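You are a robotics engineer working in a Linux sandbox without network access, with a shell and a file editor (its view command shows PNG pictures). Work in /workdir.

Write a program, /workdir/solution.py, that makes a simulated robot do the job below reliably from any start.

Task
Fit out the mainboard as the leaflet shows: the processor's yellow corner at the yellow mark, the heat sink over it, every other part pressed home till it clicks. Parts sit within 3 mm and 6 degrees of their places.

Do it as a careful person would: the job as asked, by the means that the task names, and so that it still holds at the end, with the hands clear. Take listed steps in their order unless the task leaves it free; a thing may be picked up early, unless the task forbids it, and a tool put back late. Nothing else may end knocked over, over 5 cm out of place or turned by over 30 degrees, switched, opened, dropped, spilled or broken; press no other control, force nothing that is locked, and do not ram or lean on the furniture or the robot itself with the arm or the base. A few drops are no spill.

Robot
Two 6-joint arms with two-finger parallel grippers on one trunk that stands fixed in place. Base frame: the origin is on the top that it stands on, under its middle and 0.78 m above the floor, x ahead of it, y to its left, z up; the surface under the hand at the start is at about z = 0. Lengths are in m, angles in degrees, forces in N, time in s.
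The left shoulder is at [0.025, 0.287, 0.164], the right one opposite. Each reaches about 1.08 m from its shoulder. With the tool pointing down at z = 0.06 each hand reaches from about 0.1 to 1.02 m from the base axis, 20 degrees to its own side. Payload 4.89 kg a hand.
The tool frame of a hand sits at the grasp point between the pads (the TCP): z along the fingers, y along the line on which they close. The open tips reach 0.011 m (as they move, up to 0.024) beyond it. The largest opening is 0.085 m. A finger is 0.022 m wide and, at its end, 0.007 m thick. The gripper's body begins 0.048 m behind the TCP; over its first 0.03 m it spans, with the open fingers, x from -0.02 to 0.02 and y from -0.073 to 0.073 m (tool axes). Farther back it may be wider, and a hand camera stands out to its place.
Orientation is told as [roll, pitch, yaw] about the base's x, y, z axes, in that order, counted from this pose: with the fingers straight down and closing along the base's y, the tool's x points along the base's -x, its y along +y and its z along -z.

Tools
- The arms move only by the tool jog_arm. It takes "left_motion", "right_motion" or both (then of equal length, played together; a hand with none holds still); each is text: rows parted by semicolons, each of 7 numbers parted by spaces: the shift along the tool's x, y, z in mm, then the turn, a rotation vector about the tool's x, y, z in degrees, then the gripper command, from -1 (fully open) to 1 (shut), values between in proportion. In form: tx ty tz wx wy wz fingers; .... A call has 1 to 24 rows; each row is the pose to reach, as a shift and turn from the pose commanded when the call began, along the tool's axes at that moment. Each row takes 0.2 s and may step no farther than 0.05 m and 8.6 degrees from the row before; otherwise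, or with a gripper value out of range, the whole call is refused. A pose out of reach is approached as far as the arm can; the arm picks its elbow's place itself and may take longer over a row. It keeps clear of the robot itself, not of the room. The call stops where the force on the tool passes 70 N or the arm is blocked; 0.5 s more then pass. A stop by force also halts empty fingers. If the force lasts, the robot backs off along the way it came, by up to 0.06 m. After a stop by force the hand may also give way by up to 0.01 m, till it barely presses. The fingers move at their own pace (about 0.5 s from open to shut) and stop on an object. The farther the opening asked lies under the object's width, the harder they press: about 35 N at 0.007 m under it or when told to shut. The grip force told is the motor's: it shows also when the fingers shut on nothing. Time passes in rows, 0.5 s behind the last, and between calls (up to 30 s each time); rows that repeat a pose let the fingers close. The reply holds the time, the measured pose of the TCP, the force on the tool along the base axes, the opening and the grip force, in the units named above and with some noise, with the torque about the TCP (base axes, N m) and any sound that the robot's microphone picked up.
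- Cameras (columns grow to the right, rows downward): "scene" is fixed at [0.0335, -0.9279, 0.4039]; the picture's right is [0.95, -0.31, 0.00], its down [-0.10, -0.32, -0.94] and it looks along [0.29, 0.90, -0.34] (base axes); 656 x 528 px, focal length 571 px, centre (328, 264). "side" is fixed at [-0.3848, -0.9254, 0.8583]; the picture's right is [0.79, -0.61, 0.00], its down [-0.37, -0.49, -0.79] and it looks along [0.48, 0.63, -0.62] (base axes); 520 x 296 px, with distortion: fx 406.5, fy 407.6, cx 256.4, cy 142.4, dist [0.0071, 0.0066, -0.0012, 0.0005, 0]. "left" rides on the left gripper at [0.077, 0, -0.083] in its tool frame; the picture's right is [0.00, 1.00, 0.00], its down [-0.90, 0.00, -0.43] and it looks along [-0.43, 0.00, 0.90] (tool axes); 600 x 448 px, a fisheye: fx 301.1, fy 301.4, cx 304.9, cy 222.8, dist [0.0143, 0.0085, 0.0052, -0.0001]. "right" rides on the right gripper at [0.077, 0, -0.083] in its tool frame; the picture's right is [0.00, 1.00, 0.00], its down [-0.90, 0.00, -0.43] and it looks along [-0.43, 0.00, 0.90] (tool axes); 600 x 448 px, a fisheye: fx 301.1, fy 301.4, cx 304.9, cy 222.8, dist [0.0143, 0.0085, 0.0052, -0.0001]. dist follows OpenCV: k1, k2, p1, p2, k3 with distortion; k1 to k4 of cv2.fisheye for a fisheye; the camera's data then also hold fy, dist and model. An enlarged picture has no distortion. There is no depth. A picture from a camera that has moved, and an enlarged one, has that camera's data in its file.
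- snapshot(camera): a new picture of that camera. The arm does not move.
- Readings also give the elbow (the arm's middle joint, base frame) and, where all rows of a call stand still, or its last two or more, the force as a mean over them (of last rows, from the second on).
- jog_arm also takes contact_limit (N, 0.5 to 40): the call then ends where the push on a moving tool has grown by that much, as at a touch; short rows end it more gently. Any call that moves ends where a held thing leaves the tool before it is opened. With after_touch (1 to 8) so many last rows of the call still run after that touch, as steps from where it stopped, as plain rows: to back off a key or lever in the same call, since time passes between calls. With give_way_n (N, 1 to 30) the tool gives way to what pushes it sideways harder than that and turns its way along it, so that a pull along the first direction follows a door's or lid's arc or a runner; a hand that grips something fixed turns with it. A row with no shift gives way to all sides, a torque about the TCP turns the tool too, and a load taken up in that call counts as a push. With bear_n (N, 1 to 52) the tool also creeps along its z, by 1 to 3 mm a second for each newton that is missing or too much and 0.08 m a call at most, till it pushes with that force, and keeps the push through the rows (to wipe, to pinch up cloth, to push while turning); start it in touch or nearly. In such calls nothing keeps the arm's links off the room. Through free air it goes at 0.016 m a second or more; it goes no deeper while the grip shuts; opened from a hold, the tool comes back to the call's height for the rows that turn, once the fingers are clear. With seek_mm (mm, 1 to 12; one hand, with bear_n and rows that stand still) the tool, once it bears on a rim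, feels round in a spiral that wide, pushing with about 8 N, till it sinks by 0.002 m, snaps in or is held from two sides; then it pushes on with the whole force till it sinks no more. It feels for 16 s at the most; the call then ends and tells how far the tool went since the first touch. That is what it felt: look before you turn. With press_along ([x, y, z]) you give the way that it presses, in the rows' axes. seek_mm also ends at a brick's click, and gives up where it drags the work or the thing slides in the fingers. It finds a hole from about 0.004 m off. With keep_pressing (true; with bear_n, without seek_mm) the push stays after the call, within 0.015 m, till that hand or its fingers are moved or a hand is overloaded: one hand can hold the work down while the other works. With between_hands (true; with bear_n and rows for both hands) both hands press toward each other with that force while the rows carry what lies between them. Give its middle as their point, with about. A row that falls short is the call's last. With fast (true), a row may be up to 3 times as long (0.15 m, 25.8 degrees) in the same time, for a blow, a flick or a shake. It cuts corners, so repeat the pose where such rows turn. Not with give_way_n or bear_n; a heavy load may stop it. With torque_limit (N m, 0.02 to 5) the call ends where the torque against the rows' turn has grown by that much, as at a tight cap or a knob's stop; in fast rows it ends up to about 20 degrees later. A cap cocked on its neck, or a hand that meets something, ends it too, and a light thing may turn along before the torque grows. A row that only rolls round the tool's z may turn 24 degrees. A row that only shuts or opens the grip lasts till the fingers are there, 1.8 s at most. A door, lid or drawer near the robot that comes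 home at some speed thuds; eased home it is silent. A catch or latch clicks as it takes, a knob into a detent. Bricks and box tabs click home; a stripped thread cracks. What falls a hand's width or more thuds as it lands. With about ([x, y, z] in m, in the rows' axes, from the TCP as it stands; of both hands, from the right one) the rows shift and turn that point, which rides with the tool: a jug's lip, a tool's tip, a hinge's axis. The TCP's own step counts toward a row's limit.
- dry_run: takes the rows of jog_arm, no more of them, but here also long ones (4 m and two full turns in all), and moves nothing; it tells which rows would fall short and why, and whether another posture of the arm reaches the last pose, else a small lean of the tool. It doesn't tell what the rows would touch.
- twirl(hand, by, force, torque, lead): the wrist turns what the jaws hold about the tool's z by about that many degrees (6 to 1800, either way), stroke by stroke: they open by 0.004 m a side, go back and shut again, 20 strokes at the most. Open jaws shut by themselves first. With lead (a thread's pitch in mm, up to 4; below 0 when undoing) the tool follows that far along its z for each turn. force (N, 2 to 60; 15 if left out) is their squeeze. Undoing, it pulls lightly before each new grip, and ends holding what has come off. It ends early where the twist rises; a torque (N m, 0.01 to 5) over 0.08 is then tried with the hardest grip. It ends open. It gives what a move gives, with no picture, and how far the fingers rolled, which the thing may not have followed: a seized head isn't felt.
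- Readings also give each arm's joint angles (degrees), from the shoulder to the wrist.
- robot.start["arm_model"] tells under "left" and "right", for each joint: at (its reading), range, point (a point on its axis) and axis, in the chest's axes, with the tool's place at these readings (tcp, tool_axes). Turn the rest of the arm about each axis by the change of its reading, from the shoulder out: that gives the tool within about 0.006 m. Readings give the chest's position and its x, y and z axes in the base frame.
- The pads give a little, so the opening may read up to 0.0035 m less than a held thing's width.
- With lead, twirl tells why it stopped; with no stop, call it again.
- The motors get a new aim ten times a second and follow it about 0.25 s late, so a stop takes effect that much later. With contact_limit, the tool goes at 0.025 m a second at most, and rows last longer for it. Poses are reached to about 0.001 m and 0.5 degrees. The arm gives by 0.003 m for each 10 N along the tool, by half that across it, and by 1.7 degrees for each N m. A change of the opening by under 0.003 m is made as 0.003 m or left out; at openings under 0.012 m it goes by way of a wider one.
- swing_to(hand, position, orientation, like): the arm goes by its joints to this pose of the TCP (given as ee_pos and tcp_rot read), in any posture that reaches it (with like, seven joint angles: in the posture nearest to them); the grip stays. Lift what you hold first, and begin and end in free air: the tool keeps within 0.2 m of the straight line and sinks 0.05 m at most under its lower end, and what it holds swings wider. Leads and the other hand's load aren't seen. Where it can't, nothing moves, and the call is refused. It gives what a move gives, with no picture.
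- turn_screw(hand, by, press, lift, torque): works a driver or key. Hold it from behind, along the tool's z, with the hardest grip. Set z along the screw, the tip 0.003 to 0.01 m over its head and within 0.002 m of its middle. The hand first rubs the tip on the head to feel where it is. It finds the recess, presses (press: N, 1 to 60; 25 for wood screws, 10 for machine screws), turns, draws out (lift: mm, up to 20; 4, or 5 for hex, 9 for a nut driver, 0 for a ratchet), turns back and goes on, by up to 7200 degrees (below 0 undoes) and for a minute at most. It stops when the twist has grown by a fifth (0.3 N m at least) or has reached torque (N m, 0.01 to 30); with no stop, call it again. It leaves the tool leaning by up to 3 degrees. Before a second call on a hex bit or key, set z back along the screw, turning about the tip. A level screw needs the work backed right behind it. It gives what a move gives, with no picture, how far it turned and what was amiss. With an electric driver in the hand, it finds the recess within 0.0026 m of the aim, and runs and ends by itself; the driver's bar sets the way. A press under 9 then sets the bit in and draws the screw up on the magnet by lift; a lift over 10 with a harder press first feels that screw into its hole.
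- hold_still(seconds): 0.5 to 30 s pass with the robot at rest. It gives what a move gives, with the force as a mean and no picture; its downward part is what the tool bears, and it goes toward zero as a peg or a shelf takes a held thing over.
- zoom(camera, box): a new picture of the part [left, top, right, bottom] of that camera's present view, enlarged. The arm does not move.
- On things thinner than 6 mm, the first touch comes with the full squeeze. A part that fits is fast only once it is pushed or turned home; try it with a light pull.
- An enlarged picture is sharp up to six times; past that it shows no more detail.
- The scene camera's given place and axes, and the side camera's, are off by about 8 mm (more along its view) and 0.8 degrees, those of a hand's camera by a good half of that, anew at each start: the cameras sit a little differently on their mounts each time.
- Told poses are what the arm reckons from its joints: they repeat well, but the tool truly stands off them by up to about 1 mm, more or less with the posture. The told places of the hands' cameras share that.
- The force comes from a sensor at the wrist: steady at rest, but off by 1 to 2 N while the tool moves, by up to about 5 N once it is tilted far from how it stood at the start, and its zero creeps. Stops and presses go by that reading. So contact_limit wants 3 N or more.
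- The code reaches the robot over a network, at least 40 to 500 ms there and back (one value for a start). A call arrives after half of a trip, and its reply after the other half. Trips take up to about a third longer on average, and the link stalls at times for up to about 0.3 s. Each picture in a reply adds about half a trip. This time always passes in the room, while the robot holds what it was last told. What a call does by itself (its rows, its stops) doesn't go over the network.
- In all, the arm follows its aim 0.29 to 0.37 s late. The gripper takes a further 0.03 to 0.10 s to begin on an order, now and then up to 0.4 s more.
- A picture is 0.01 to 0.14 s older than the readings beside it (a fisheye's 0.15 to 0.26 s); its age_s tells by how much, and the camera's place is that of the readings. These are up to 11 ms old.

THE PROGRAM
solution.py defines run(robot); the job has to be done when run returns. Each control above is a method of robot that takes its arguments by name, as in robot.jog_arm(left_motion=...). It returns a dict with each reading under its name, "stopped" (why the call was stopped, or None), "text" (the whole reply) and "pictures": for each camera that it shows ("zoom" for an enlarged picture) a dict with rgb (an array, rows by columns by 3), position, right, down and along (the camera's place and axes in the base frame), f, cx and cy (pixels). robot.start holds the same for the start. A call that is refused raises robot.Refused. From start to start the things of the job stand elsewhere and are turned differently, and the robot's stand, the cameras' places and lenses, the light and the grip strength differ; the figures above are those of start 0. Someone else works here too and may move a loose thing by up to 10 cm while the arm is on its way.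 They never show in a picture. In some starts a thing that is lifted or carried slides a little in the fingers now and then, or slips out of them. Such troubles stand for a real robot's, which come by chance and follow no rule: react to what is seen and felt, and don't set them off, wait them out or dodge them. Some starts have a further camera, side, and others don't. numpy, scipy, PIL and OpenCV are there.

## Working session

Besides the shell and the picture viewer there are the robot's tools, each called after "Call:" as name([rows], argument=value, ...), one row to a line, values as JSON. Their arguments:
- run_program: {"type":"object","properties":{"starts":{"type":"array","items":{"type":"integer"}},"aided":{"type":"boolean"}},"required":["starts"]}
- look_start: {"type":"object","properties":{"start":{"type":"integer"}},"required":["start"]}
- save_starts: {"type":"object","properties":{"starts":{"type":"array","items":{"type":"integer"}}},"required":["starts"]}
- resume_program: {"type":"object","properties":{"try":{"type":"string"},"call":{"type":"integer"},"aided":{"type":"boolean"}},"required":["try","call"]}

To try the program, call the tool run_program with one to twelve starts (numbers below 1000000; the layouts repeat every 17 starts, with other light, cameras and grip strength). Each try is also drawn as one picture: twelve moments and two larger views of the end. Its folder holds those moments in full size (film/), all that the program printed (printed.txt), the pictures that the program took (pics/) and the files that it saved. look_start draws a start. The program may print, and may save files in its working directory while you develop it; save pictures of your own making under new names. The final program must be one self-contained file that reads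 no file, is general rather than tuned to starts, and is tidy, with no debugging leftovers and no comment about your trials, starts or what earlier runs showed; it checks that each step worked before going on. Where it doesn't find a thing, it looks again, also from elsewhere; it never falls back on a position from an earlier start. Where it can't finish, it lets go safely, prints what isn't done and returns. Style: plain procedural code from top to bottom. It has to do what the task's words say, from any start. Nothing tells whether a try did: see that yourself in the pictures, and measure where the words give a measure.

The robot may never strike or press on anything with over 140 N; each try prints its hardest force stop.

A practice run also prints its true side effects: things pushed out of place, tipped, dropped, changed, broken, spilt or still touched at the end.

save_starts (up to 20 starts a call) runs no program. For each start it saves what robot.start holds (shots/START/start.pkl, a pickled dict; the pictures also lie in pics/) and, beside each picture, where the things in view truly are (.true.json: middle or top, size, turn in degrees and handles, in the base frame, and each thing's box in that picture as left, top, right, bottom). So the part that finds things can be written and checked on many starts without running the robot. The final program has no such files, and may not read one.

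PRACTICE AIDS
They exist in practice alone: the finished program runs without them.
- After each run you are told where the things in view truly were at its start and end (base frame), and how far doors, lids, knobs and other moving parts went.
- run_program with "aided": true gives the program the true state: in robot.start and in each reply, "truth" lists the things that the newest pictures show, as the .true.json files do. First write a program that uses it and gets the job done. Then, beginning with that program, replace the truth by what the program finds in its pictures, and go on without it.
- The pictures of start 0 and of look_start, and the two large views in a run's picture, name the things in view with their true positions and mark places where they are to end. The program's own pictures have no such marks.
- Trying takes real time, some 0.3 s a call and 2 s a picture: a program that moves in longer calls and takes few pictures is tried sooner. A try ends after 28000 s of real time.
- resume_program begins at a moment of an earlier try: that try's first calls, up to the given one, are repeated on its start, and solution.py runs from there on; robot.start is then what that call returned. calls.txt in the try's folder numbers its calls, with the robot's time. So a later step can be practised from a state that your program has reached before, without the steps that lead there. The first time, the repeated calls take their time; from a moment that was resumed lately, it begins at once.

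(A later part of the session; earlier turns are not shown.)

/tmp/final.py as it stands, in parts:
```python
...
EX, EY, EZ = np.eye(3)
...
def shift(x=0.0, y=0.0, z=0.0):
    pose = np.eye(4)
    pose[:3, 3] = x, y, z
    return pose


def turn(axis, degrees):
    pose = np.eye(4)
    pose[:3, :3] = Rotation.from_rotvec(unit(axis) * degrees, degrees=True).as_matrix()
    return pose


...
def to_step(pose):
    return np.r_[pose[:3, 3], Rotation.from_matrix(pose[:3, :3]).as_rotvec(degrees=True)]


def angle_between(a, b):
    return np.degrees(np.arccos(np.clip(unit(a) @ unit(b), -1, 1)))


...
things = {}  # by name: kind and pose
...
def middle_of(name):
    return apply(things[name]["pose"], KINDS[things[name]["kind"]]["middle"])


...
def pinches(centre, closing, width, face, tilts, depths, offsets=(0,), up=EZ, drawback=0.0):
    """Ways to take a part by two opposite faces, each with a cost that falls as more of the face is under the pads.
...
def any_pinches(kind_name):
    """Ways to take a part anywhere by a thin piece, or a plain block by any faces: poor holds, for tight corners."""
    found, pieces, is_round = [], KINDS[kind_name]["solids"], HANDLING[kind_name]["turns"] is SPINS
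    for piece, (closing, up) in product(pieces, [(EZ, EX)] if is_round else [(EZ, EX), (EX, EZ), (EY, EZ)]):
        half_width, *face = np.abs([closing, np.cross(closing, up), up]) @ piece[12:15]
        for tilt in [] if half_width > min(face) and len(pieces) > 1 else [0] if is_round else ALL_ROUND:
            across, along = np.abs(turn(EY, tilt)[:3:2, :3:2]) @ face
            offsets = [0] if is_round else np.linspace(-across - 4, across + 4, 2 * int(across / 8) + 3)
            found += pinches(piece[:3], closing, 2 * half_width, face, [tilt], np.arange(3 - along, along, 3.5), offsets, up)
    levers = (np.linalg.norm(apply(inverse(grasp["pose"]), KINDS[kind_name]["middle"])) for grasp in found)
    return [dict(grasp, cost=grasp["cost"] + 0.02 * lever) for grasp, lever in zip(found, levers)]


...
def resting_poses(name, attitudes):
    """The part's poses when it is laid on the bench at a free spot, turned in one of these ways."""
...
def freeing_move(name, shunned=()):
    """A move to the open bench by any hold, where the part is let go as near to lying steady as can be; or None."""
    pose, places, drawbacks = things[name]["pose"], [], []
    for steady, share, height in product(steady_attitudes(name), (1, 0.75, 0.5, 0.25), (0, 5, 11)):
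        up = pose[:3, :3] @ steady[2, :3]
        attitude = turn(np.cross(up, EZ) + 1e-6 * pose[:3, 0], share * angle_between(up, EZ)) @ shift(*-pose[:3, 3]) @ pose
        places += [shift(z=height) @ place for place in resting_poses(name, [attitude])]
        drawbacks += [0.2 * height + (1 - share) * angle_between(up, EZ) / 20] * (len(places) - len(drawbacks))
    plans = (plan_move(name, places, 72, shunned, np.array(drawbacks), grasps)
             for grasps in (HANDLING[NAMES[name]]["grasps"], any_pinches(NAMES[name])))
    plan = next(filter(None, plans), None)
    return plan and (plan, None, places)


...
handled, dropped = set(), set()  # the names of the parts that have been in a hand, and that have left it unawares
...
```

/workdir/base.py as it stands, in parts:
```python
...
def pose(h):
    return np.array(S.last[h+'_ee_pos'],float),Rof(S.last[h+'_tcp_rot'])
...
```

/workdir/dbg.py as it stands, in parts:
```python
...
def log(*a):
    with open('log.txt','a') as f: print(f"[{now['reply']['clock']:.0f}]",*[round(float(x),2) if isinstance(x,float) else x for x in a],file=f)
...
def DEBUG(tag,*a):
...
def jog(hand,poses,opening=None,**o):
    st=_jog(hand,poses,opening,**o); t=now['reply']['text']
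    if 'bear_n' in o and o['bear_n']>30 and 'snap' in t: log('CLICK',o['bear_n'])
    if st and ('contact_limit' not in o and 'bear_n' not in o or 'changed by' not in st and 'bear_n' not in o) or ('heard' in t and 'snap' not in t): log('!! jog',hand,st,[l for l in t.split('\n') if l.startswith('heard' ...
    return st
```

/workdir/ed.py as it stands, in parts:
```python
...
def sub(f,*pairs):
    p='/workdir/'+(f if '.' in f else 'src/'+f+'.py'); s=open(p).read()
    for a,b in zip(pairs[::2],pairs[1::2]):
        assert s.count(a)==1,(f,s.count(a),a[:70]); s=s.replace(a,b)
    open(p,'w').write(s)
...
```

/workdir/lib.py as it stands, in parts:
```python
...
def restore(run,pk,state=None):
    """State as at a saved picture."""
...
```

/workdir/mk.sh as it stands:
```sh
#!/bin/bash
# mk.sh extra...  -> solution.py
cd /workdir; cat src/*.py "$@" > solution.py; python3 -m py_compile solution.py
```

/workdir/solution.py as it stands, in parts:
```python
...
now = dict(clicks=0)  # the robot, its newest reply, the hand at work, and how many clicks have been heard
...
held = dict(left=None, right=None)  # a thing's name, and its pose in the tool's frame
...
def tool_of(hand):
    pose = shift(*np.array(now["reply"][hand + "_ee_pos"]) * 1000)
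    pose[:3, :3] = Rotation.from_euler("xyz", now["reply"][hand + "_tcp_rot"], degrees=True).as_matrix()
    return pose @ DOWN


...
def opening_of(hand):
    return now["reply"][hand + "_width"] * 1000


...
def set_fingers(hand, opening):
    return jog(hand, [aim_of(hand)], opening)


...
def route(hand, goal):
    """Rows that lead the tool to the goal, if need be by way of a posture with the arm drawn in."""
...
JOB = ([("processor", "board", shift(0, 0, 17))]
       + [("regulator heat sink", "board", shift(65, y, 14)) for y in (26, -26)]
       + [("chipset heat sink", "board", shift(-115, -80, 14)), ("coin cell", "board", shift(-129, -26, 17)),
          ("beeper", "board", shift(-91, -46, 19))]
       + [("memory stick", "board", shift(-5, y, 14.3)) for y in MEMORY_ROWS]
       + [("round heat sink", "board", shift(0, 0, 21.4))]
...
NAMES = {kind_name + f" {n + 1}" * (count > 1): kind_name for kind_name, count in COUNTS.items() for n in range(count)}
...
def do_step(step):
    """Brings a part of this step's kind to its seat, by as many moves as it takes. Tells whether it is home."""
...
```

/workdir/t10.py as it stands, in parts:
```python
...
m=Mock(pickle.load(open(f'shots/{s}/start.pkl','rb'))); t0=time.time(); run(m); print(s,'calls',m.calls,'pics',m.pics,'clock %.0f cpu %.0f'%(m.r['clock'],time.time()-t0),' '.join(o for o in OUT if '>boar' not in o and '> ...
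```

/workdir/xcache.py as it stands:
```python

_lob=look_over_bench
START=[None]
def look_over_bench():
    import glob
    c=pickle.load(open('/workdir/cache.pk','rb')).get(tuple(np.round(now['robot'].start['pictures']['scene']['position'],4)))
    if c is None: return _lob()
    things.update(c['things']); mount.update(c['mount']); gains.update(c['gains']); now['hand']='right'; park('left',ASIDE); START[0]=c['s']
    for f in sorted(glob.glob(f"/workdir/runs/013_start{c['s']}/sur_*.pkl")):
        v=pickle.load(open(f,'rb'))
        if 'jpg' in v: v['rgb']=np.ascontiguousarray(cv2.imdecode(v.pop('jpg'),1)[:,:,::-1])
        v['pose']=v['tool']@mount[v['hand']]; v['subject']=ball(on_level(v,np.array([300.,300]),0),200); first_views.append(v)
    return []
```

```bash
cd /workdir && cat src/i_handle.py; cat fin.py; cat xdrop.py x2.py
```

```text
# ---------------------------------------------------------------- handling one part

clicked = set()  # the names of the parts that have been heard to click home
overlooked = {}  # by name: where a part wasn't made out just before its grip; found there again, it is there
# How a part may slide in the fingers, and how a card may sag from a pinch of its bracket.
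SLIDES = ([(down, 0, swing) for down in (0, 3, 6, 9, 12, 15) for swing in (0, 7, -7, 15, -15)]
          + [(down, aside, swing) for down in (0, 3, 6) for aside in (2.5, -2.5) for swing in (0, 7, -7)]
          + [(down, 0, swing) for down in (0, 3) for swing in (23, -23, 31, -31)])
SAGS = [(sag, twist) for sag in np.arange(0, 10, 1.5) for twist in (0, 2, -2)]


def widest_opening(tool, width, around, spares=(14, 10, 7, 4.5)):
    """How far the fingers can open round a part without coming nearer to other things than need be."""
    rooms = [gap(carried(tool, finger_solids(width, min(WIDEST, width + spare))), around, 2.5) for spare in spares]
    return min(WIDEST, width + next(spare for spare, room in zip(spares, rooms) if room > rooms[-1] - 0.1))


def back_off(hand, distance=45.0):
    return slide(hand, aim_of(hand) @ shift(z=-distance), 15)


def rise(hand, height, **options):
    return slide(hand, shift(z=height) @ aim_of(hand), 8, **options)


def height_over(hand, pose):
    return (tool_of(hand) - pose)[2, 3]


def close_up(hand, name):
    return zoom(hand, ball(middle_of(name), 1.15 * KINDS[things[name]["kind"]]["radius"] + 4))


def force_on(hand):
    return np.array(call("hold_still", seconds=0.5)[hand + "_wrist_force"])


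def stand_comes_along(hand, name):
    """Whether the stand from which a part has just been lifted hangs on it."""
    stands = [stand for stand in FIXTURES[1:] if stand in things and gap(solids_of(name), solids_of(stand), 2) < 2]
    if not stands or "stands" not in HANDLING[NAMES[name]]:
        return False
    load = (now["unladen"] - force_on(hand))[2]
    DEBUG("note", "load", load)
    return load > 3 or load > 1.4 and not see_fixture(hand, stands[0], things[name]["pose"][:3, 3])


def grip(name, hand, grasp):
    """Shuts the fingers on a part. Gives what went wrong, or None."""
    tool = things[name]["pose"] @ grasp["pose"]
    opening_asked[hand] = widest_opening(tool, grasp["width"], standing_about([name]))
    trouble = travel(hand, tool @ shift(z=-45), [tool])
    if trouble:
        return trouble
    view, now["unladen"] = close_up(hand, name), force_on(hand)
    pose, score = fit_thing(name, [view], (0.7, 0.7, 0.4, 0.5, 0.5, 1), shift(*middle_of(name)),
                            round_about(things[name]["pose"]), 1 if in_hand(name) else 0.65)
    DEBUG("pre", name, view, pose, score)
    seen = score > 0.22 and filled(NAMES[name], pose, [outline_view(view, name)]) > 0.55 - 0.5 * max(0.0, score - 0.4)
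    if not (seen or in_hand(name) or np.linalg.norm(overlooked.get(name, np.inf) - middle_of(name)) < 3):
        overlooked[name] = middle_of(name)
        return "not where it was"
    things[name]["pose"] = pose
    tool, sink = pose @ grasp["pose"], grasp.get("sink", 0)
    if slide(hand, shift(z=-sink) @ tool, 15, contact_limit=7):
        if to_step(inverse(tool) @ tool_of(hand))[2] < -2.5:
            DEBUG("blocked", hand)
            back_off(hand)
            return "something in the way"
        rise(hand, 0.7 - sink / 2)
    DEBUG("down", hand)
    set_fingers(hand, grasp["width"] - 12 if grasp["width"] > 30 else 0)
    DEBUG("shut", hand)
    if not -3 < opening_of(hand) - grasp["width"] < 2 or opening_of(hand) < 0.6:
        if opening_of(hand) < 0.6:
            back_off(hand, 5)
        set_fingers(hand, widest_opening(tool, max(grasp["width"], opening_of(hand)), standing_about([name])))
        back_off(hand)
        dropped.update([] if is_upright(name) else [name])
        return "missed"
    off = to_step(inverse(tool_of(hand)) @ tool)
    held[hand] = name, from_step(off * [1, 0, 1, 0, 1, 0]) @ inverse(grasp["pose"])
    things[name]["pose"] = tool_of(hand) @ held[hand][1]
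    view = with_covers(close_up(hand, name), name)
    DEBUG("save", "ref", view)
    grip_width[hand] = opening_of(hand)
    grip_edges[hand] = edges_on(KINDS[NAMES[name]]["shape"], things[name]["pose"], view)
    handled.add(name)
    return None


def take(name, hand, grasp):
    """Picks a part up, or takes it over from the other hand. Gives what went wrong, or None."""
    trouble, tool = grip(name, hand, grasp), aim_of(hand)
    if trouble:
        return trouble
    if held[OTHER[hand]]:
        let_go(OTHER[hand])
        park(OTHER[hand], ASIDE)
    trouble = rise(hand, 25, contact_limit=8)
    DEBUG("lifted", hand)
    if still_holds(hand) and trouble and height_over(hand, tool) < 6:
        jog(hand, [tool])
        let_go(hand)
        return "sits fast"
    if still_holds(hand) and stand_comes_along(hand, name):
        slide(hand, tool, 5, contact_limit=7)
        let_go(hand)
        return "its stand comes along"
    return trouble if still_holds(hand) else "slipped out"


def still_holds(hand):
    """Tells whether the part is in the fingers. If it has slipped out, it is taken to lie below them."""
    if held[hand] and opening_of(hand) < max(0.5 * grip_width[hand], grip_width[hand] - 7):
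        name = held[hand][0]
        things[name]["pose"], held[hand] = tool_of(hand) @ held[hand][1], None
        things[name]["pose"][2, 3] -= middle_of(name)[2] - 12
        things[name]["doubtful"] = True
        dropped.add(name)
        DEBUG("lost", hand)
    return held[hand] is not None


def see_in_hand(hand, from_aside=False):
    """Brings what is known of the held part's place in the fingers up to date, for it may have slid.

    The edges that it showed when it was gripped tell how far, or else its shape as the other hand sees it from aside.
    Tells whether it was made out.
    """
    name, tool, from_aside = held[hand][0], tool_of(hand), from_aside and not held[OTHER[hand]]
    shape, pads = KINDS[NAMES[name]]["shape"], tool @ shift(z=15)
    before = things[name]["pose"] = tool @ held[hand][1]
    views = look_round(OTHER[hand], outline_of(name), name) if from_aside else []
    views = [with_covers(view, name) for view in [close_up(hand, name), *views]]
    if from_aside:
        park(OTHER[hand], ASIDE)
        now["hand"] = hand
    starts = [shift(z=-down) @ pads @ shift(aside) @ turn(EY, swing) @ inverse(pads) @ before
              for down, aside, swing in SLIDES]
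    slid, _ = best_fit(shape if views[1:] else grip_edges[hand], starts, views, (1, 0.2, 1.2, 0.7, 3, 0.7), pads, 0.8)
    if views[1:]:
        hinge = frame(pads[:3, 3], before[:3, 0], before[:3, 2])
        starts = [hinge @ turn(EX, sag) @ turn(EZ, twist) @ inverse(hinge) @ pose
                  for pose in (slid, before) for sag, twist in SAGS]
        slid, _ = best_fit(shape, starts, views, (1, 0.5, 1.2, 2, 3, 2), pads, 0.95, (3, 2, 1.2, 0.7, 0.5))
    pose, score = fit_edges(shape, slid, views, (0.5, 0.15, 0.7, 0.5, 2, 0.5), axes=pads)
    DEBUG("note", "slid", to_step(inverse(pads) @ slid @ inverse(before) @ pads).round(1), _, len(grip_edges[hand]["points"]))
    DEBUG("hand", name, views, pose, score)
    things[name]["pose"] = pose
    held[hand] = name, inverse(tool) @ pose
    return score > 0.3


def see_fixture(hand, fixture, spot):
    """Brings the fixture's pose up to date, as the hand sees it from where it is. Tells whether it is there."""
    view = zoom(hand, ball(spot, 75))
    pose, score = fit_thing(fixture, [view], (0.7, 0.7, 0.4, 0.1, 0.1, 0.2), shift(*spot), reaches=(1.5, 1.0, 0.7, 0.5))
    DEBUG("seat", fixture, view, pose, score)
    if score > 0.25:
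        things[fixture]["pose"] = pose
    return score > 0.25


def press(hand, force, **options):
    """Pushes straight down. The arm would spring outward under the load, so the tool is drawn in meanwhile."""
    inward = unit((apply(MIRROR[hand], SHOULDER) - aim_of(hand)[:3, 3]) * [1, 1, 0]) * (0 if options else 0.05 * force)
    jog(hand, [shift(*share * inward) @ aim_of(hand) for share in (0.2, 0.6, 1, 1, 1)], bear_n=force,
        press_along=[float(n) for n in -tool_of(hand)[2, :3]], **options)
    DEBUG("press", hand)


def press_home(hand, travel_left):
    """Presses ever harder, till it clicks or the tool has sunk farther than the part can. Tells whether it clicked."""
    clicks, start = now["clicks"], aim_of(hand)
    for force in (33, 42, 50):
        press(hand, force)
        if now["clicks"] > clicks or -height_over(hand, start) > travel_left + 1.5:
            break
        jog(hand, [shift(*(start - aim_of(hand))[:2, 3]) @ aim_of(hand)])
    return now["clicks"] > clicks


def let_go(hand):
    name, tool = held[hand][0], tool_of(hand)
    things[name]["pose"] = tool @ held[hand][1]
    held[hand] = None
    dropped.discard(name)
    set_fingers(hand, widest_opening(tool, opening_of(hand), standing_about([name]), (10, 7, 4.5)))
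    DEBUG("open", hand)
    back_off(hand)


def hover(hand, fixture, place, from_aside, followed=False):
    """Brings the held part over its place on a fixture or the bench, and looks. Gives what went wrong, or None."""
    name = held[hand][0]
    above = shift(z=HANDLING[NAMES[name]]["entry"] + 16)
    trouble = travel(hand, above @ placed_on(fixture, place)[0] @ inverse(held[hand][1]))
    if not still_holds(hand) or trouble:
        return trouble or "slipped out"
    is_there = not fixture or see_fixture(hand, fixture, placed_on(fixture, place)[0, :3, 3])
    if not (is_there or fixture == "board" or followed):
        if not (follow(fixture) and still_holds(hand)):
            return "its place is gone"
        return hover(hand, fixture, place, from_aside, True)
    see_in_hand(hand, from_aside)
    tool = placed_on(fixture, place)[0] @ inverse(held[hand][1])
    lowest, around = shift(z=HANDLING[NAMES[name]].get("short", 0.7)) @ tool, standing_about()
    fingers = carried(lowest, finger_solids(grip_width[hand], grip_width[hand]))
    if gap(fingers, around) < -1.5 or arm_room(hand, lowest, around) < -4:
        return "has slid in the fingers"
    return travel(hand, above @ tool) if np.abs(to_step(inverse(above @ tool) @ tool_of(hand))).max() > 5 else None


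def put(hand, fixture, place, home=False, wary=False):
    """Sets the held part down at its place on a fixture or on the bench; with home, presses it till it clicks.

    With wary, and always for a card, the other hand first looks at how it is held. Gives what went wrong, or None.
    """
    trouble = hover(hand, fixture, place, bool(fixture) and (wary or "card" in held[hand][0]))
    if not still_holds(hand) or trouble:
        return trouble or "slipped out"
    name, seat, clicks = held[hand][0], placed_on(fixture, place)[0], now["clicks"]
    handling, tool = HANDLING[NAMES[name]], seat @ inverse(held[hand][1])
    short, entered = handling.get("short", 1.0), max(handling["entry"] - 1, handling.get("short", 1.0))
    trouble = slide(hand, shift(z=handling["entry"] + 4) @ tool, 6, contact_limit=7)
    if trouble or "blocked" in (slide(hand, shift(z=-4 if fixture else -8) @ tool, 3, contact_limit=5) or ""):
        rise(hand, 10)
        return "something in the way"
    if not still_holds(hand):
        return "slipped out"
    DEBUG("touch", hand, seat)
    if fixture and height_over(hand, tool) > short:
        press(hand, 9)
        DEBUG("light", hand, seat)
        if height_over(hand, tool) > entered:
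            press(hand, 10, seek_mm=3)
            DEBUG("sought", hand, seat)
    if fixture and now["clicks"] <= clicks and not -2.6 < height_over(hand, tool) < entered:
        rise(hand, 20)
        return "doesn't go in"
    if home and now["clicks"] <= clicks and "short" not in handling and not press_home(hand, height_over(hand, tool)):
        DEBUG("pressed", hand, seat)
        may_turn = handling["turns"] is SPINS and still_holds(hand)
        if may_turn and not (see_in_hand(hand) and in_seat(name, (NAMES[name], fixture, place))):
            rise(hand, 20)
            return "has turned in the fingers"
    if not still_holds(hand):
        return "slipped out"
    let_go(hand)
    if home and now["clicks"] > clicks:
        clicked.add(name)
    return None


def set_down(hand):
    """Puts the held part on a stand or on the bench, wherever that can be done as it is held."""
    name = held[hand][0]
    for fixture, places in [free_stands(name)] * (not riders) + [lying_places(name)]:
        poses, drawbacks = placed_on(fixture, places), np.zeros(len(places))
        for attempt in range(3):
            if not still_holds(hand):
                return
            grasp = dict(pose=inverse(held[hand][1]), width=grip_width[hand], way=None)
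            number = cheapest_reach(hand, grasp, shift(z=0.7) @ poses, lean_costs(poses, grasp, 72, 1.5) + drawbacks,
                                    all_round(hand), joints_of(hand)[5], {})[1]
            if number is not None:
                DEBUG("note", "setting down", fixture, poses[number][:3, 3])
                put(hand, fixture, places[number], wary=attempt > 0)
                drawbacks[number] = np.inf
    if still_holds(hand):
        slide(hand, shift(z=-tool_of(hand)[2, 3]) @ aim_of(hand), contact_limit=5)
        let_go(hand)


def carry(name, plan, fixture, places, home=False):
    """Moves a part as planned; if that fails, it is set down elsewhere. Gives what went wrong, or None."""
    hand, grasp, spin, number = plan
    things[name]["pose"] = things[name]["pose"] @ spin
    trouble = take(name, hand, grasp)
    for wary in (False, True):
        if still_holds(hand) and trouble != "has turned in the fingers":
            trouble = put(hand, fixture, places[number], home, wary)
            DEBUG("trouble", "put failed", trouble)
    if still_holds(hand):
        set_down(hand)
    return trouble


def hand_over(name):
    """Stands up a part that lies flat: one hand holds it out by its edges, the other takes it to its stand.

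    Tells whether a way to do that was found.
    """
    plan = plan_hand_over(name)
    if plan is None:
        return False
    giver, grasp, meeting, offers = plan
    DEBUG("note", "HAND OVER", giver, grasp["way"], to_step(meeting), len(offers))
    if take(name, giver, grasp) is None and travel(giver, meeting @ grasp["pose"]) is None and still_holds(giver):
        see_in_hand(giver)
        now["hand"] = OTHER[giver]
        for offer in offers[:4]:
            if held[giver]:
                take(name, OTHER[giver], offer)
                DEBUG("note", "offer", offer["way"], held[giver] is None)
    for hand in HANDS:
        if still_holds(hand):
            set_down(hand)
    return True


def wriggle_free(hand, name, other):
    """Pulls this hand's card away from the other hand's, twisting it to and fro. Tells whether it came free."""
    start, way = tool_of(hand), unit((middle_of(name) - middle_of(other)) * [1, 1, 0])
    joint = inverse(start) @ shift(*(middle_of(name) + middle_of(other)) / 2)
    for _ in range(20):
        rows = [aim_of(hand) @ joint @ turn(EZ, 10 * np.sin(n * np.pi / 4)) @ inverse(joint) for n in range(17)]
        jog(hand, rows, bear_n=44, press_along=[float(n) for n in way @ tool_of(hand)[:3, :3]])
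        DEBUG("wriggled", hand)
        DEBUG("other", OTHER[hand])
        if not (still_holds(hand) and still_holds(OTHER[hand])):
            return False
        if way @ (tool_of(hand) - start)[:3, 3] > 65:
            return True
    return False


def pull_apart(name, other):
    """Parts two cards that touch: one hand holds out the first; if the other comes along, the other hand pulls it off.

    Tells whether a way to do that was found.
    """
    plan = plan_parting(name, other)
    if plan is None:
        return False
    hand, grasp, meeting, offer = plan
    lay, trouble = things[other]["pose"], take(name, hand, grasp)
    riders[other] = inverse(things[name]["pose"] @ grasp["pose"]) @ lay
    if not trouble and travel(hand, meeting @ grasp["pose"]) is None and still_holds(hand):
        things[name]["pose"], things[other]["pose"] = tool_of(hand) @ held[hand][1], tool_of(hand) @ riders[other]
        if grip(other, OTHER[hand], offer) is None and wriggle_free(OTHER[hand], other, name):
            riders.clear()
        elif held[hand] and held[OTHER[hand]]:
            let_go(OTHER[hand])
    for side in (OTHER[hand], hand):
        if still_holds(side):
            set_down(side)
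    if riders.pop(other, None) is not None:
        things[other]["pose"] = lay
    return True


def hover_tips(name, spots, costs, pinched=False):
    """Brings the finger tips of a hand over one of these poses at a part, shut or ready to pinch its edge.

    Gives the hand and the number of the spot, or None and None.
    """
    for hand in (now["hand"], OTHER[now["hand"]]):
        around = all_round(hand, [name])
        number = cheapest_reach(hand, TIPS, shift(z=1) @ spots, costs, around, joints_of(hand)[5], {})[1]
        if number is not None:
            tool = spots[number] @ TIPS["pose"]
            opening_asked[hand] = widest_opening(tool, 3, standing_about([name]), (22, 14, 8)) if pinched else 0
            if travel(hand, tool @ shift(z=-25)) is None:
                return hand, number
    return None, None


def push_in(name, seat):
    """Presses a part that is in its seat home with the finger tips; a card is pinched upright by its edge for that.

    Tells whether it clicked.
    """
    form, pinched = KINDS[things[name]["kind"]], "card" in name
    top = form["top"] - 2.8 if pinched else form["middle"][2] + form["size"][2] / 2 - 0.1
    spots = shift(z=(things[name]["pose"] - seat)[2, 3] + top) @ seat @ np.array(QUARTERS[1::2] if pinched else SPINS)
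    hand, number = hover_tips(name, spots, np.zeros(len(spots)), pinched)
    if hand is None:
        return False
    tool, clicks, opening = spots[number] @ TIPS["pose"], now["clicks"], opening_asked[hand]
    slide(hand, tool if pinched else shift(z=-3) @ tool, 5, contact_limit=5)
    DEBUG("tips", hand)
    set_fingers(hand, 0)
    DEBUG("shut", hand)
    if now["clicks"] <= clicks and opening_of(hand) < 4.5:
        press_home(hand, HANDLING[things[name]["kind"]]["entry"])
    set_fingers(hand, opening / 2)
    back_off(hand)
    return now["clicks"] > clicks


def nudge(name, least_gain):
    """Pushes a part that the fingers can't get round toward free room, with their tips, if it gains that much room.

    Tells whether it went easily.
    """
    pushes = plan_pushes(name, least_gain)
    if not pushes:
        return False
    costs, spots, loads, steps = (np.array(column) for column in zip(*pushes))
    hand, number = hover_tips(name, spots, costs)
    if hand is None:
        return False
    tool, load, step = spots[number] @ TIPS["pose"], float(loads[number]), steps[number]
    pushed.append((spots[number][:3, 3], unit(step[:3, 3])))
    DEBUG("note", "nudge", to_step(spots[number]), step[:3, 3], "drag" if load else "")
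    stuck = slide(hand, tool @ shift(z=load / 2), 6, contact_limit=4) and not load
    if load:
        jog(hand, [aim_of(hand)] * 3 + line(aim_of(hand), step @ aim_of(hand), 2), bear_n=load)
    elif not stuck:
        at_rest = force_on(hand)
        stuck = any(slide(hand, pose, 5, contact_limit=5) or np.linalg.norm(force_on(hand) - at_rest) > 2.2
                    for pose in line(tool, step @ tool, 8))
        slide(hand, shift(*-2 * unit(step[:3, 3])) @ aim_of(hand))
    things[name]["pose"] = shift(*(tool_of(hand) - tool)[:2, 3]) @ things[name]["pose"]
    DEBUG("nudged", hand)
    back_off(hand)
    return not stuck
import glob,re,sys,ast
s=''.join(open(f).read() for f in sorted(glob.glob('/workdir/src/*.py')))
s=re.sub(r'^ *DEBUG\(.*\)\n','',s,flags=re.M)
assert 'DEBUG' not in s
tree=ast.parse(s)
names=[n.id for n in ast.walk(tree) if isinstance(n,ast.Name) and isinstance(n.ctx,ast.Load)]
for n in tree.body:
    for d in [n.name] if isinstance(n,ast.FunctionDef) else [x.id for t in getattr(n,'targets',[]) for x in ast.walk(t) if isinstance(x,ast.Name)] + [a.asname or a.name for a in getattr(n,'names',[])]:
        if d not in names and d!='run': print('unused',d)
    if isinstance(n,ast.FunctionDef):
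        st={x.id for x in ast.walk(n) if isinstance(x,ast.Name) and isinstance(x.ctx,ast.Store)}|{a.arg for a in n.args.args}
        ld={x.id for x in ast.walk(n) if isinstance(x,ast.Name) and isinstance(x.ctx,ast.Load)}
        if st-ld-{'_'}: print('unused in',n.name,st-ld-{'_'})
print('long',[i+1 for i,l in enumerate(s.split('\n')) if len(l)>120],'lines',s.count('\n'))
open(sys.argv[1] if len(sys.argv)>1 else '/workdir/solution.py','w').write(s)

_travel=travel; DROPPED={}; RNG=np.random.default_rng(5)
def travel(hand,goal,onward=()):
    if held[hand] and abs(goal[1,3]-things['board']['pose'][1,3])<150 and goal[2,3]<125 and NAMES[held[hand][0]] not in DROPPED and NAMES[held[hand][0]] in DROPS:
        k=NAMES[held[hand][0]]; DROPPED[k]=1; rows=route(hand,goal)
        if rows:
            n=max(1,int(len(rows)*DROPS[k])); jog(hand,rows[:n]); log('INDUCED',k,n,len(rows),tool_of(hand)[:3,3].round(0))
            w=opening_of(hand); set_fingers(hand,min(85,w+16)); set_fingers(hand,0); return 'the held thing left the tool'
    return _travel(hand,goal,onward)
DROPS={}
def run(robot):
    now.update(robot=robot, reply=robot.start, hand=None)
    look_over_bench(); DROPS.update(PLANS[START[0]]); done=set()
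    for step in JOB:
        if step[0] in DROPS and step[0] not in done:
            done.add(step[0]); ok=do_step(step); DEBUG("note","DONE" if ok else "FAILED",step[0]); print(step[0],ok,end='; ')
PLANS={3:{'processor':.75,'regulator heat sink':.7,'memory stick':.4},4:{'chipset heat sink':.75,'beeper':.8,'coin cell':.75},
5:{'memory stick':.7,'yellow card':.7,'coin cell':.5},6:{'round heat sink':.7,'push pin':.8,'fan':.7}}
```

```bash
cd /workdir && cat ed.py wrap.py par.sh | head -60; python3 - <<'E'
from ed import *
sub('g_plan','''            found += pinches(piece[:3], closing, 2 * half_width, face, [tilt], np.arange(3 - along, along, 3.5), offsets, up)
''','''            depths = np.arange(3 - along, along, 3.5)
            found += pinches(piece[:3], closing, 2 * half_width, face, [tilt], depths, offsets, up)
''',
'''        attitude = turn(np.cross(up, EZ) + 1e-6 * pose[:3, 0], share * angle_between(up, EZ)) @ shift(*-pose[:3, 3]) @ pose
        places += [shift(z=height) @ place for place in resting_poses(name, [attitude])]
''','''        righting = turn(np.cross(up, EZ) + 1e-6 * pose[:3, 0], share * angle_between(up, EZ))
        places += [shift(z=height) @ place for place in resting_poses(name, [righting @ shift(*-pose[:3, 3]) @ pose])]
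''')
E
python3 fin.py /tmp/final.py; cat x2.py | tail -5; cat lib.py | head -70
```

```text
import sys
def sub(f,*pairs):
    p='/workdir/'+(f if '.' in f else 'src/'+f+'.py'); s=open(p).read()
    for a,b in zip(pairs[::2],pairs[1::2]):
        assert s.count(a)==1,(f,s.count(a),a[:70]); s=s.replace(a,b)
    open(p,'w').write(s)
def redef(f,name,new):
    import re
    p='/workdir/'+(f if '.' in f else 'src/'+f+'.py'); s=open(p).read()
    m=re.search(r'^def '+name+r'\(.*?(?=^\S|\Z)(?<=\n)',s[0:],re.S|re.M)
    i=s.index('def '+name+'(',m.start()); j=re.search(r'\n(?=[^\s])|\Z',s[i+4:]).end()+i+4
    tail=s[j:]
    s=s[:i]+new.strip('\n')+('\n\n\n' if tail and new.strip() else '\n' if new.strip() else '')+tail
    open(p,'w').write(s)
import io,tokenize,glob
exec(open('ed.py').read())
def brk(f,*marks):
    p=f'/workdir/src/{f}.py'
    for mark in marks:
        s=open(p).read(); a,b=mark.split('¦'); assert s.count(a+b)==1,(f,s.count(a+b),mark)
        i=s.index(a+b)+len(a); row=s.count('\n',0,i)+1; col=i-s.rfind('\n',0,i)-1; st=[]
        for t in tokenize.generate_tokens(io.StringIO(s).readline):
            if t.start>=(row,col): break
            if t.type==tokenize.OP and t.string in '([{': st.append(t.end[1])
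            if t.type==tokenize.OP and t.string in ')]}': st.pop()
        assert st,mark
        open(p,'w').write(s[:i].rstrip(' ')+'\n'+' '*st[-1]+s[i:].lstrip(' '))
#!/bin/bash
# par.sh script starts...
f=$1; shift; printf '%s\n' "$@" | OMP_NUM_THREADS=1 OPENBLAS_NUM_THREADS=1 xargs -P2 -n1 python3 $f
long [] lines 2569
PLANS={3:{'processor':.75,'regulator heat sink':.7,'memory stick':.4},4:{'chipset heat sink':.75,'beeper':.8,'coin cell':.75},
5:{'memory stick':.7,'yellow card':.7,'coin cell':.5},6:{'round heat sink':.7,'push pin':.8,'fan':.7}}
import glob,os,sys,json
for f in sorted(glob.glob('/workdir/src/*.py')): exec(compile(open(f).read(),f,'exec'))
exec(open('/workdir/dbg.py').read())
def DEBUG(*a):
    if VERB: print(*a)
VERB=True
def loadv(pat,M=None):
    vs=[]
    for f in sorted(glob.glob(pat)):
        v=pickle.load(open(f,'rb')); v['file']=f
        if 'jpg' in v: v['rgb']=np.ascontiguousarray(cv2.imdecode(v.pop('jpg'),1)[:,:,::-1])
        v['told']=v['tool']@CAMERA
        if M is not None: v['pose']=v['tool']@M[v['hand']]
        vs.append(v)
    return vs
def sheet(ims,cols,out='/workdir/v/t.png',size=None):
    if size: ims=[cv2.resize(i,None,fx=size/max(i.shape),fy=size/max(i.shape),interpolation=cv2.INTER_AREA) for i in ims]
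    H=max(i.shape[0] for i in ims); W=max(i.shape[1] for i in ims)
    ims=[np.pad(i,((0,H-i.shape[0]+2),(0,W-i.shape[1]+2),(0,0))) for i in ims]
    while len(ims)%cols: ims.append(np.zeros_like(ims[0]))
    cv2.imwrite(out,np.vstack([np.hstack(ims[i:i+cols]) for i in range(0,len(ims),cols)]))
def fit_params(gen,par,views,reaches=(2,1.5,1,.7,.5,.4),spacing=0.7,pervw=0.0):
    """gen(**par)-> list of pieces in the base frame"""
    names=list(par); x=np.array([par[k] for k in names],float); x0=x.copy(); I=np.eye(4)
    for reach in reaches:
        sh=make_shape(gen(**dict(zip(names,x))),spacing); seen=[]
        for k,v in enumerate(views):
            ch=visible_edges(sh,I,v)
            if len(ch)>3: seen.append((ch,*match_edges(sh,I,v,ch,reach),np.tile(v['pose'][:3,3],(len(ch),1))))
        ch,N,cl,E=(np.concatenate(c) for c in zip(*seen))
        def res(x):
            V=np.vstack(gen(**dict(zip(names,x)))); e=sh['ends'][ch]; P=V[e[:,0]]+sh['share'][ch]*(V[e[:,1]]-V[e[:,0]])
            return np.r_[np.sum(N*(P-E),1)*np.sqrt(cl),(x-x0)*0.03]
        x=least_squares(res,x,loss='cauchy',f_scale=0.25*reach,max_nfev=8,bounds=(x0-50,x0+50)).x
    r=res(x)[:len(ch)]
    print({k:round(float(v),2) for k,v in zip(names,x)},'score %.2f'%np.mean(cl*np.exp(-(r/.35)**2)))
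    return make_shape(gen(**dict(zip(names,x))),1.0)
def placed(pieces,x,y,z=0,yaw=0,T=None):
    M=shift(x,y,z)@turn(EZ,yaw)@(np.eye(4) if T is None else T); return [apply(M,p) for p in pieces]
def load_survey(s,run="013"):
    M=pickle.load(open(f'runs/{run}_start{s}/mount.pk','rb'))
    vs=loadv(f'runs/{run}_start{s}/sur_*.pkl',M)
    for v in vs: v['covers']=np.vstack([v['arms'],carried(v['tool'],finger_solids(v['opening'],v['opening']))])
    return vs
def mosaic(vs,low,high,z,pitch,how='median'):
    g=level_grid(low,high,z,pitch); out=[]
    for v in vs:
        px=project(v,g); ok=in_picture(v,px); ok&=sample(cmask(v),px/6)<.01
        im=sample(v['rgb'],px).astype('f4'); im[~ok]=np.nan; out.append(im)
    return np.nan_to_num(np.nanmedian(out,axis=0)).astype('u1')
def cmask(v):
    px=level_grid((0,0),(600,600),0,6)[...,:2].reshape(-1,2); eye=v['pose'][:3,3]; r=rays(v,px); r=r*(eye[2]/np.maximum(-r[:,2:],.2))
    return behind(v['covers'],eye+r,eye).reshape(100,100).astype('f4')
def truth(s):
    out=[]
    for f in glob.glob(f'/workdir/shots/{s%17}/pics/*.true.json'):
        for t in json.load(open(f))['things']:
            if not any(t['name']==u['name'] and np.linalg.norm(np.subtract(t['centre'],u['centre']))<.004 for u in out): out.append(t)
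    return out
def whynot(name):
    T=things[name]['pose']; k=things[name]['kind']; turns=np.array(HANDLING[k]['turns'])
    if HANDLING[k]['turns'] is SPINS: turns=turn(EZ,heading(T[2,:3]))@turns
    print(name,middle_of(name).round(0),'up',T[2,:3],'z',T[:3,2],'lowest %.1f'%apply(T,KINDS[k]['shape']['corners'])[:,2].min(),{n:round(float(g),1) for n in things if n!=name and (g:=gap(solids_of(name),solids_of(n),25))<25})
    for h in HANDS:
        ar=all_round(h,[name]); best=[]; known={}
        for g in HANDLING[k]['grasps']:
            if not fits(k,g): continue
            for n,t in enumerate(turns):
                if lean_costs((T@t)[None],g,62,0)[0]<9 and abs((T@t@g['pose'])[2,1])<.5:
                    tool=T@t@g['pose']; key=(n,g['way'])
```

```bash
cd /workdir && mkdir -p bak/c16a && cp src/*.py bak/c16a/ && (time ./par.sh t10.py 3 16) 2>&1 | tail -12; cat > /tmp/r1.py <<'E'
exec(open('/workdir/lib.py').read())
import time
for run,pk in (('039_start112','096_close'),('039_start117','144_close')):
    restore(run,pk,8)
    for n in things:
        if 'memory' in n and n not in fitted: print(n,middle_of(n).round(0),things[n]['pose'][2,:3].round(2), n in dropped)
    for n in [n for n in things if 'memory' in n and n in dropped]:
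        t=time.time(); m=freeing_move(n); print(n, m and (m[0][0],m[0][1]['way'],m[0][1]['width'],to_step(m[2][m[0][3]]).round(0)), time.time()-t)
E
python3 /tmp/r1.py; sed -n '/def restore/,/^def /p' lib.py
```

```text
All parts are fitted.
3 calls 504 pics 223 clock 1087 cpu 57 regulator1>None(l-60) beeper>None(r-135) beeper>tray(l-45) pin1>tray(r-60) pin2>tray(r-60) pin3>tray(r-60) pin4>tray(r-60) yellowcard>None(l110) yellowcard>boar(r70) aside card 18 True bluecard>boar(l70) aside card 14 True
All parts are fitted.
16 calls 427 pics 195 clock 937 cpu 99 regulator1>None(r-45) regulator2>None(r-90) regulator2>None(r-60) !!('no move', 'beeper') pin2>tray(r-60) beeper>None(l-90) beeper>tray(l-30) pin1>None(r-90) pin1>tray(r-45) pin3>tray(l-60) pin4>tray(l-30) yellowcard>boar(l70) aside card 16 True bluecard>None(l0) bluecard>boar(l30) aside card 14 True

real	1m40.030s
user	2m37.097s
sys	0m0.100s
memory stick 3 [378.  61.  25.] [ 0.01  0.77 -0.64] False
memory stick 4 [257. 228.  26.] [ 0. -0.  1.] False
memory stick 1 [301. 199.  26.] [-0.    0.07  1.  ] False
memory stick 2 [287. 191.  26.] [0. 0. 1.] False
def restore(run,pk,state=None):
    """State as at a saved picture."""
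    exec(open('/workdir/mock.py').read(),globals())
    d=f'/workdir/runs/{run}'; v=loadv(f'{d}/{pk}*.pkl')[0]
    sts=[pickle.load(open(f,'rb')) for f in sorted(glob.glob(d+'/state*.pk'))]
    st=sts[state if state is not None else -1]
    things.clear(); things.update(v['things']); fitted.clear(); fitted.update(st['fitted']); mount.update(st['mount']); gains.update(st['gains'])
    s=int(run.split('start')[1])%17; m=Mock(pickle.load(open(f'/workdir/shots/{s}/start.pkl','rb')))
    now.update(robot=m,reply=m.start,hand=v['hand']); return v
```

```bash
cd /workdir && cat > /tmp/r1.py <<'E'
exec(open('/workdir/lib.py').read())
import time
for run,pk,n in (('039_start112','096_close','memory stick 3'),('039_start117','144_close','memory stick 1')):
    restore(run,pk,8); dropped.add(n)
    t=time.time(); m=freeing_move(n); print(n, m and (m[0][0],m[0][1]['way'],m[0][1]['width'],to_step(m[2][m[0][3]]).round(0)), time.time()-t)
E
python3 /tmp/r1.py
python3 - <<'E'
s=open('/workdir/x2.py').read()
print(s)
E
```

```text
memory stick 3 ('right', (1, -165, 0), np.float64(1.3), array([ 435.,  464.,   35., -160.,   -3.,   -0.])) 5.724233150482178
memory stick 1 ('left', (1, 0, 0), np.float64(5.2), array([620., 363.,   0., -40., -20.,  50.])) 5.58972430229187
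PLANS={3:{'processor':.75,'regulator heat sink':.7,'memory stick':.4},4:{'chipset heat sink':.75,'beeper':.8,'coin cell':.75},
5:{'memory stick':.7,'yellow card':.7,'coin cell':.5},6:{'round heat sink':.7,'push pin':.8,'fan':.7}}
```

```bash
cd /workdir && cat > xdrop.py <<'E'

_travel=travel; DROPPED={}; RNG=np.random.default_rng(5)
def travel(hand,goal,onward=()):
    if held[hand] and abs(goal[1,3]-things['board']['pose'][1,3])<150 and goal[2,3]<125 and held[hand][0] not in DROPPED and DROPS.get(NAMES[held[hand][0]]):
        k=NAMES[held[hand][0]]; rows=route(hand,goal)
        if rows:
            DROPPED[held[hand][0]]=1
            n=max(1,int(len(rows)*DROPS[k].pop(0))); jog(hand,rows[:n]); log('INDUCED',k,n,len(rows),tool_of(hand)[:3,3].round(0))
            w=opening_of(hand); set_fingers(hand,min(85,w+16)); set_fingers(hand,0); return 'the held thing left the tool'
    return _travel(hand,goal,onward)
DROPS={}
def run(robot):
    now.update(robot=robot, reply=robot.start, hand=None)
    look_over_bench(); DROPS.update(PLANS[START[0]]); left={k:len(v) for k,v in DROPS.items()}
    for step in JOB:
        if left.get(step[0]):
            left[step[0]]-=1; ok=do_step(step); DEBUG("note","DONE" if ok else "FAILED",step[0]); print(step[0],ok,end='; ')
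E
cat > x2.py <<'E'
PLANS={0:{'memory stick':[.85,.7,.9]},1:{'memory stick':[.6,.95,.75],'coin cell':[.8]},2:{'memory stick':[.9,.15,.8],'processor':[.8]},
7:{'memory stick':[.1,.8,.65],'beeper':[.7]},8:{'regulator heat sink':[.9,.8],'memory stick':[.75,.2]},9:{'chipset heat sink':[.9],'coin cell':[.85],'memory stick':[.55,.85]}}
E
./mk.sh dbg.py xcache.py xdrop.py x2.py; python3 -c "import ast;ast.parse(open('/workdir/solution.py').read())"; cat dbg.py | head -90
```

```text
# ==== DEV ONLY
import pickle,time,re,os
np.set_printoptions(suppress=True,precision=2,linewidth=200)
def overlay(view,items,scale=1,gain=1.3):
    im=(255*(view['rgb'][:,:,::-1]/255.)**(1/gain)).astype('u1'); im=cv2.resize(im,None,fx=scale,fy=scale,interpolation=cv2.INTER_CUBIC)
    for it in items:
        shape,pose=it[:2]; col=it[2] if len(it)>2 else (255,0,255)
        for u in project(view,apply(pose,shape['points'][visible_edges(shape,pose,view)])):
            u=(u+.5)*scale-.5; cv2.circle(im,(int(u[0]*16),int(u[1]*16)),12,col,-1,cv2.LINE_AA,4)
    return im
def save(tag,v):
    d={k:x for k,x in v.items() if k not in('edges','tints','rgb')}; d['jpg']=cv2.imencode('.jpg',v['rgb'][:,:,::-1],[1,97])[1]
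    d['things']={n:dict(t) for n,t in things.items()}; d['held']=dict(held); d['gains']=dict(gains)
    pickle.dump(d,open(tag+'.pkl','wb'))
def keep(tag,view,items=()):
    save(tag,view); cv2.imwrite(tag+'.jpg',overlay(view,items))
def P(T): return to_step(T)
LIMIT=[3400]; COUNT=[0]; PLAIN=('mount','fingers','note'); LASTFIND=[None]; SEEN=set()
def log(*a):
    with open('log.txt','a') as f: print(f"[{now['reply']['clock']:.0f}]",*[round(float(x),2) if isinstance(x,float) else x for x in a],file=f)
def short(n): return n.replace(' heat sink','').replace('memory ','').replace('push ','').replace(' ','')
TRUE={'memory stick':'red memory stick','fan':'processor fan','blue card':'video adapter','yellow card':'network adapter'}
def err(name,T):
    k=NAMES[name]; m=apply(T,KINDS[k]['middle']); tr=now['reply'].get('truth') or []
    if isinstance(tr,dict): tr=tr.get('things',[])
    c=sorted([t for t in tr if t['name']==TRUE.get(k,k)],key=lambda t:np.linalg.norm(np.array(t['centre'])*1000-m))
    return ('TRUE-', (np.array(c[0]['centre'])*1000-m).round(1),'tilt',c[0].get('tilt')) if c else ()
def DEBUG(tag,*a):
    r=now['reply']
    if r['clock']>LIMIT[0]: LIMIT[0]=1e9; log('TIME LIMIT'); raise now['robot'].Refused('time')
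    if tag=='save': COUNT[0]+=1; save(f'{COUNT[0]:03d}_{a[0]}',a[1])
    elif tag=='trouble':
        if a[-1]: log('note',*a)
    elif tag in PLAIN:
        log(tag,*a)
        if a and isinstance(a[0],str) and a[0] in('DONE','missing'):
            pickle.dump(dict(things=things,mount=mount,gains=gains,fitted=fitted,now={k:v for k,v in now.items() if k not in('robot','reply')},clock=r['clock'],cpu=time.process_time()),open(f'state{len(fitted):02d}.pk','wb'))
    elif tag=='find':
        LASTFIND[0]=sorted([round(float(t[0]),2) for t in a[1]],reverse=True)[:3]
        if LASTFIND[0][0]<.55: log('find',a[0],LASTFIND[0])
    elif tag=='close':
        name,views=a; COUNT[0]+=1; f=f"{COUNT[0]:03d}_close_{short(name)}"; T=things[name]['pose']
        log(f,len(views),LASTFIND[0],'at',middle_of(name).round(1),'up',T[:3,2],'x',T[:3,0],*err(name,T))
        for k,v in enumerate(views[:6]): v['name']=name; keep(f+'abcdef'[k],v,[(KINDS[NAMES[name]]['shape'],T)])
    elif tag=='change':
        v,before,ch=a; COUNT[0]+=1; save(f'{COUNT[0]:03d}_change',v); cv2.imwrite(f'{COUNT[0]:03d}_changeb.jpg',np.hstack([v['rgb'][:,:,::-1]//(2-ch[:,:,None]),before[:,:,::-1]]))
    elif tag=='plan':
        name,plan,fx,places=a
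        log('== PLAN',name,*((plan[0],plan[1]['way'],'cost %.2f'%plan[1]['cost'],'to',fx,P(places[plan[3]]).round(0)) if plan else ('NONE',)),'cpu %.0f'%time.process_time())
    elif len(a)==4:
        name,view,pose,score=a; COUNT[0]+=1; f=f"{COUNT[0]:03d}_{tag}_{short(name)}"
        log(f,'moved',P(shift(*-middle_of(name))@pose@inverse(things[name]['pose'])@shift(*middle_of(name))).round(1),'score %.2f'%score,*err(name,pose),*(('before',*err(name,things[name]['pose'])) if tag=='hand' and err(name,pose) else ()))
        for k,v in enumerate(view if isinstance(view,list) else [view]):
            v['name']=name; v['fitted']=pose; keep(f+'abc'[k],v,[(KINDS[things[name]['kind']]['shape'],pose)])
    else:
        hand=a[0]; heard=[l for l in r['text'].split('\n') if l.startswith('heard')]; st=r.get('stopped') or ''
        st='touch' if 'changed by as much' in st else st[:160]
        log(tag,tool_of(hand)[:3,3].round(1),'F',np.array(r[hand+'_wrist_force']),'w %.1f'%opening_of(hand),*heard,st,P(inverse(a[1])@tool_of(hand)@held[hand][1]).round(1) if len(a)>1 and held[hand] else "")
        if tag in('sought','lost'): log('   TEXT:',' | '.join(l for l in r['text'].split('\n') if not re.match(r'(left_|right_|chest|clock)',l))[:400])
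_ra=robot_agrees
def robot_agrees(hand,poses):
    ok=_ra(hand,poses)
    if not ok:
        key=(hand,tuple(poses[-1][:3,3].round(0)),round(now['reply']['clock']))
        if key not in SEEN:
            SEEN.add(key); some=[poses[n] for n in np.unique(np.linspace(0,len(poses)-1,24).round().astype(int))]
            log('disagrees',hand,aim_of(hand)[:3,3].round(0),'->',poses[-1][:3,3].round(0),len(poses),now['robot'].dry_run(**rows_text(hand,some))['text'][22:200])
    return ok
_jog=jog
def jog(hand,poses,opening=None,**o):
    st=_jog(hand,poses,opening,**o); t=now['reply']['text']
    if 'bear_n' in o and o['bear_n']>30 and 'snap' in t: log('CLICK',o['bear_n'])
    if st and ('contact_limit' not in o and 'bear_n' not in o or 'changed by' not in st and 'bear_n' not in o) or ('heard' in t and 'snap' not in t): log('!! jog',hand,st,[l for l in t.split('\n') if l.startswith('heard')],tool_of(hand)[:3,3].round(0),[l[:200] for l in t.split('\n') if 'short' in l])
    return st
```

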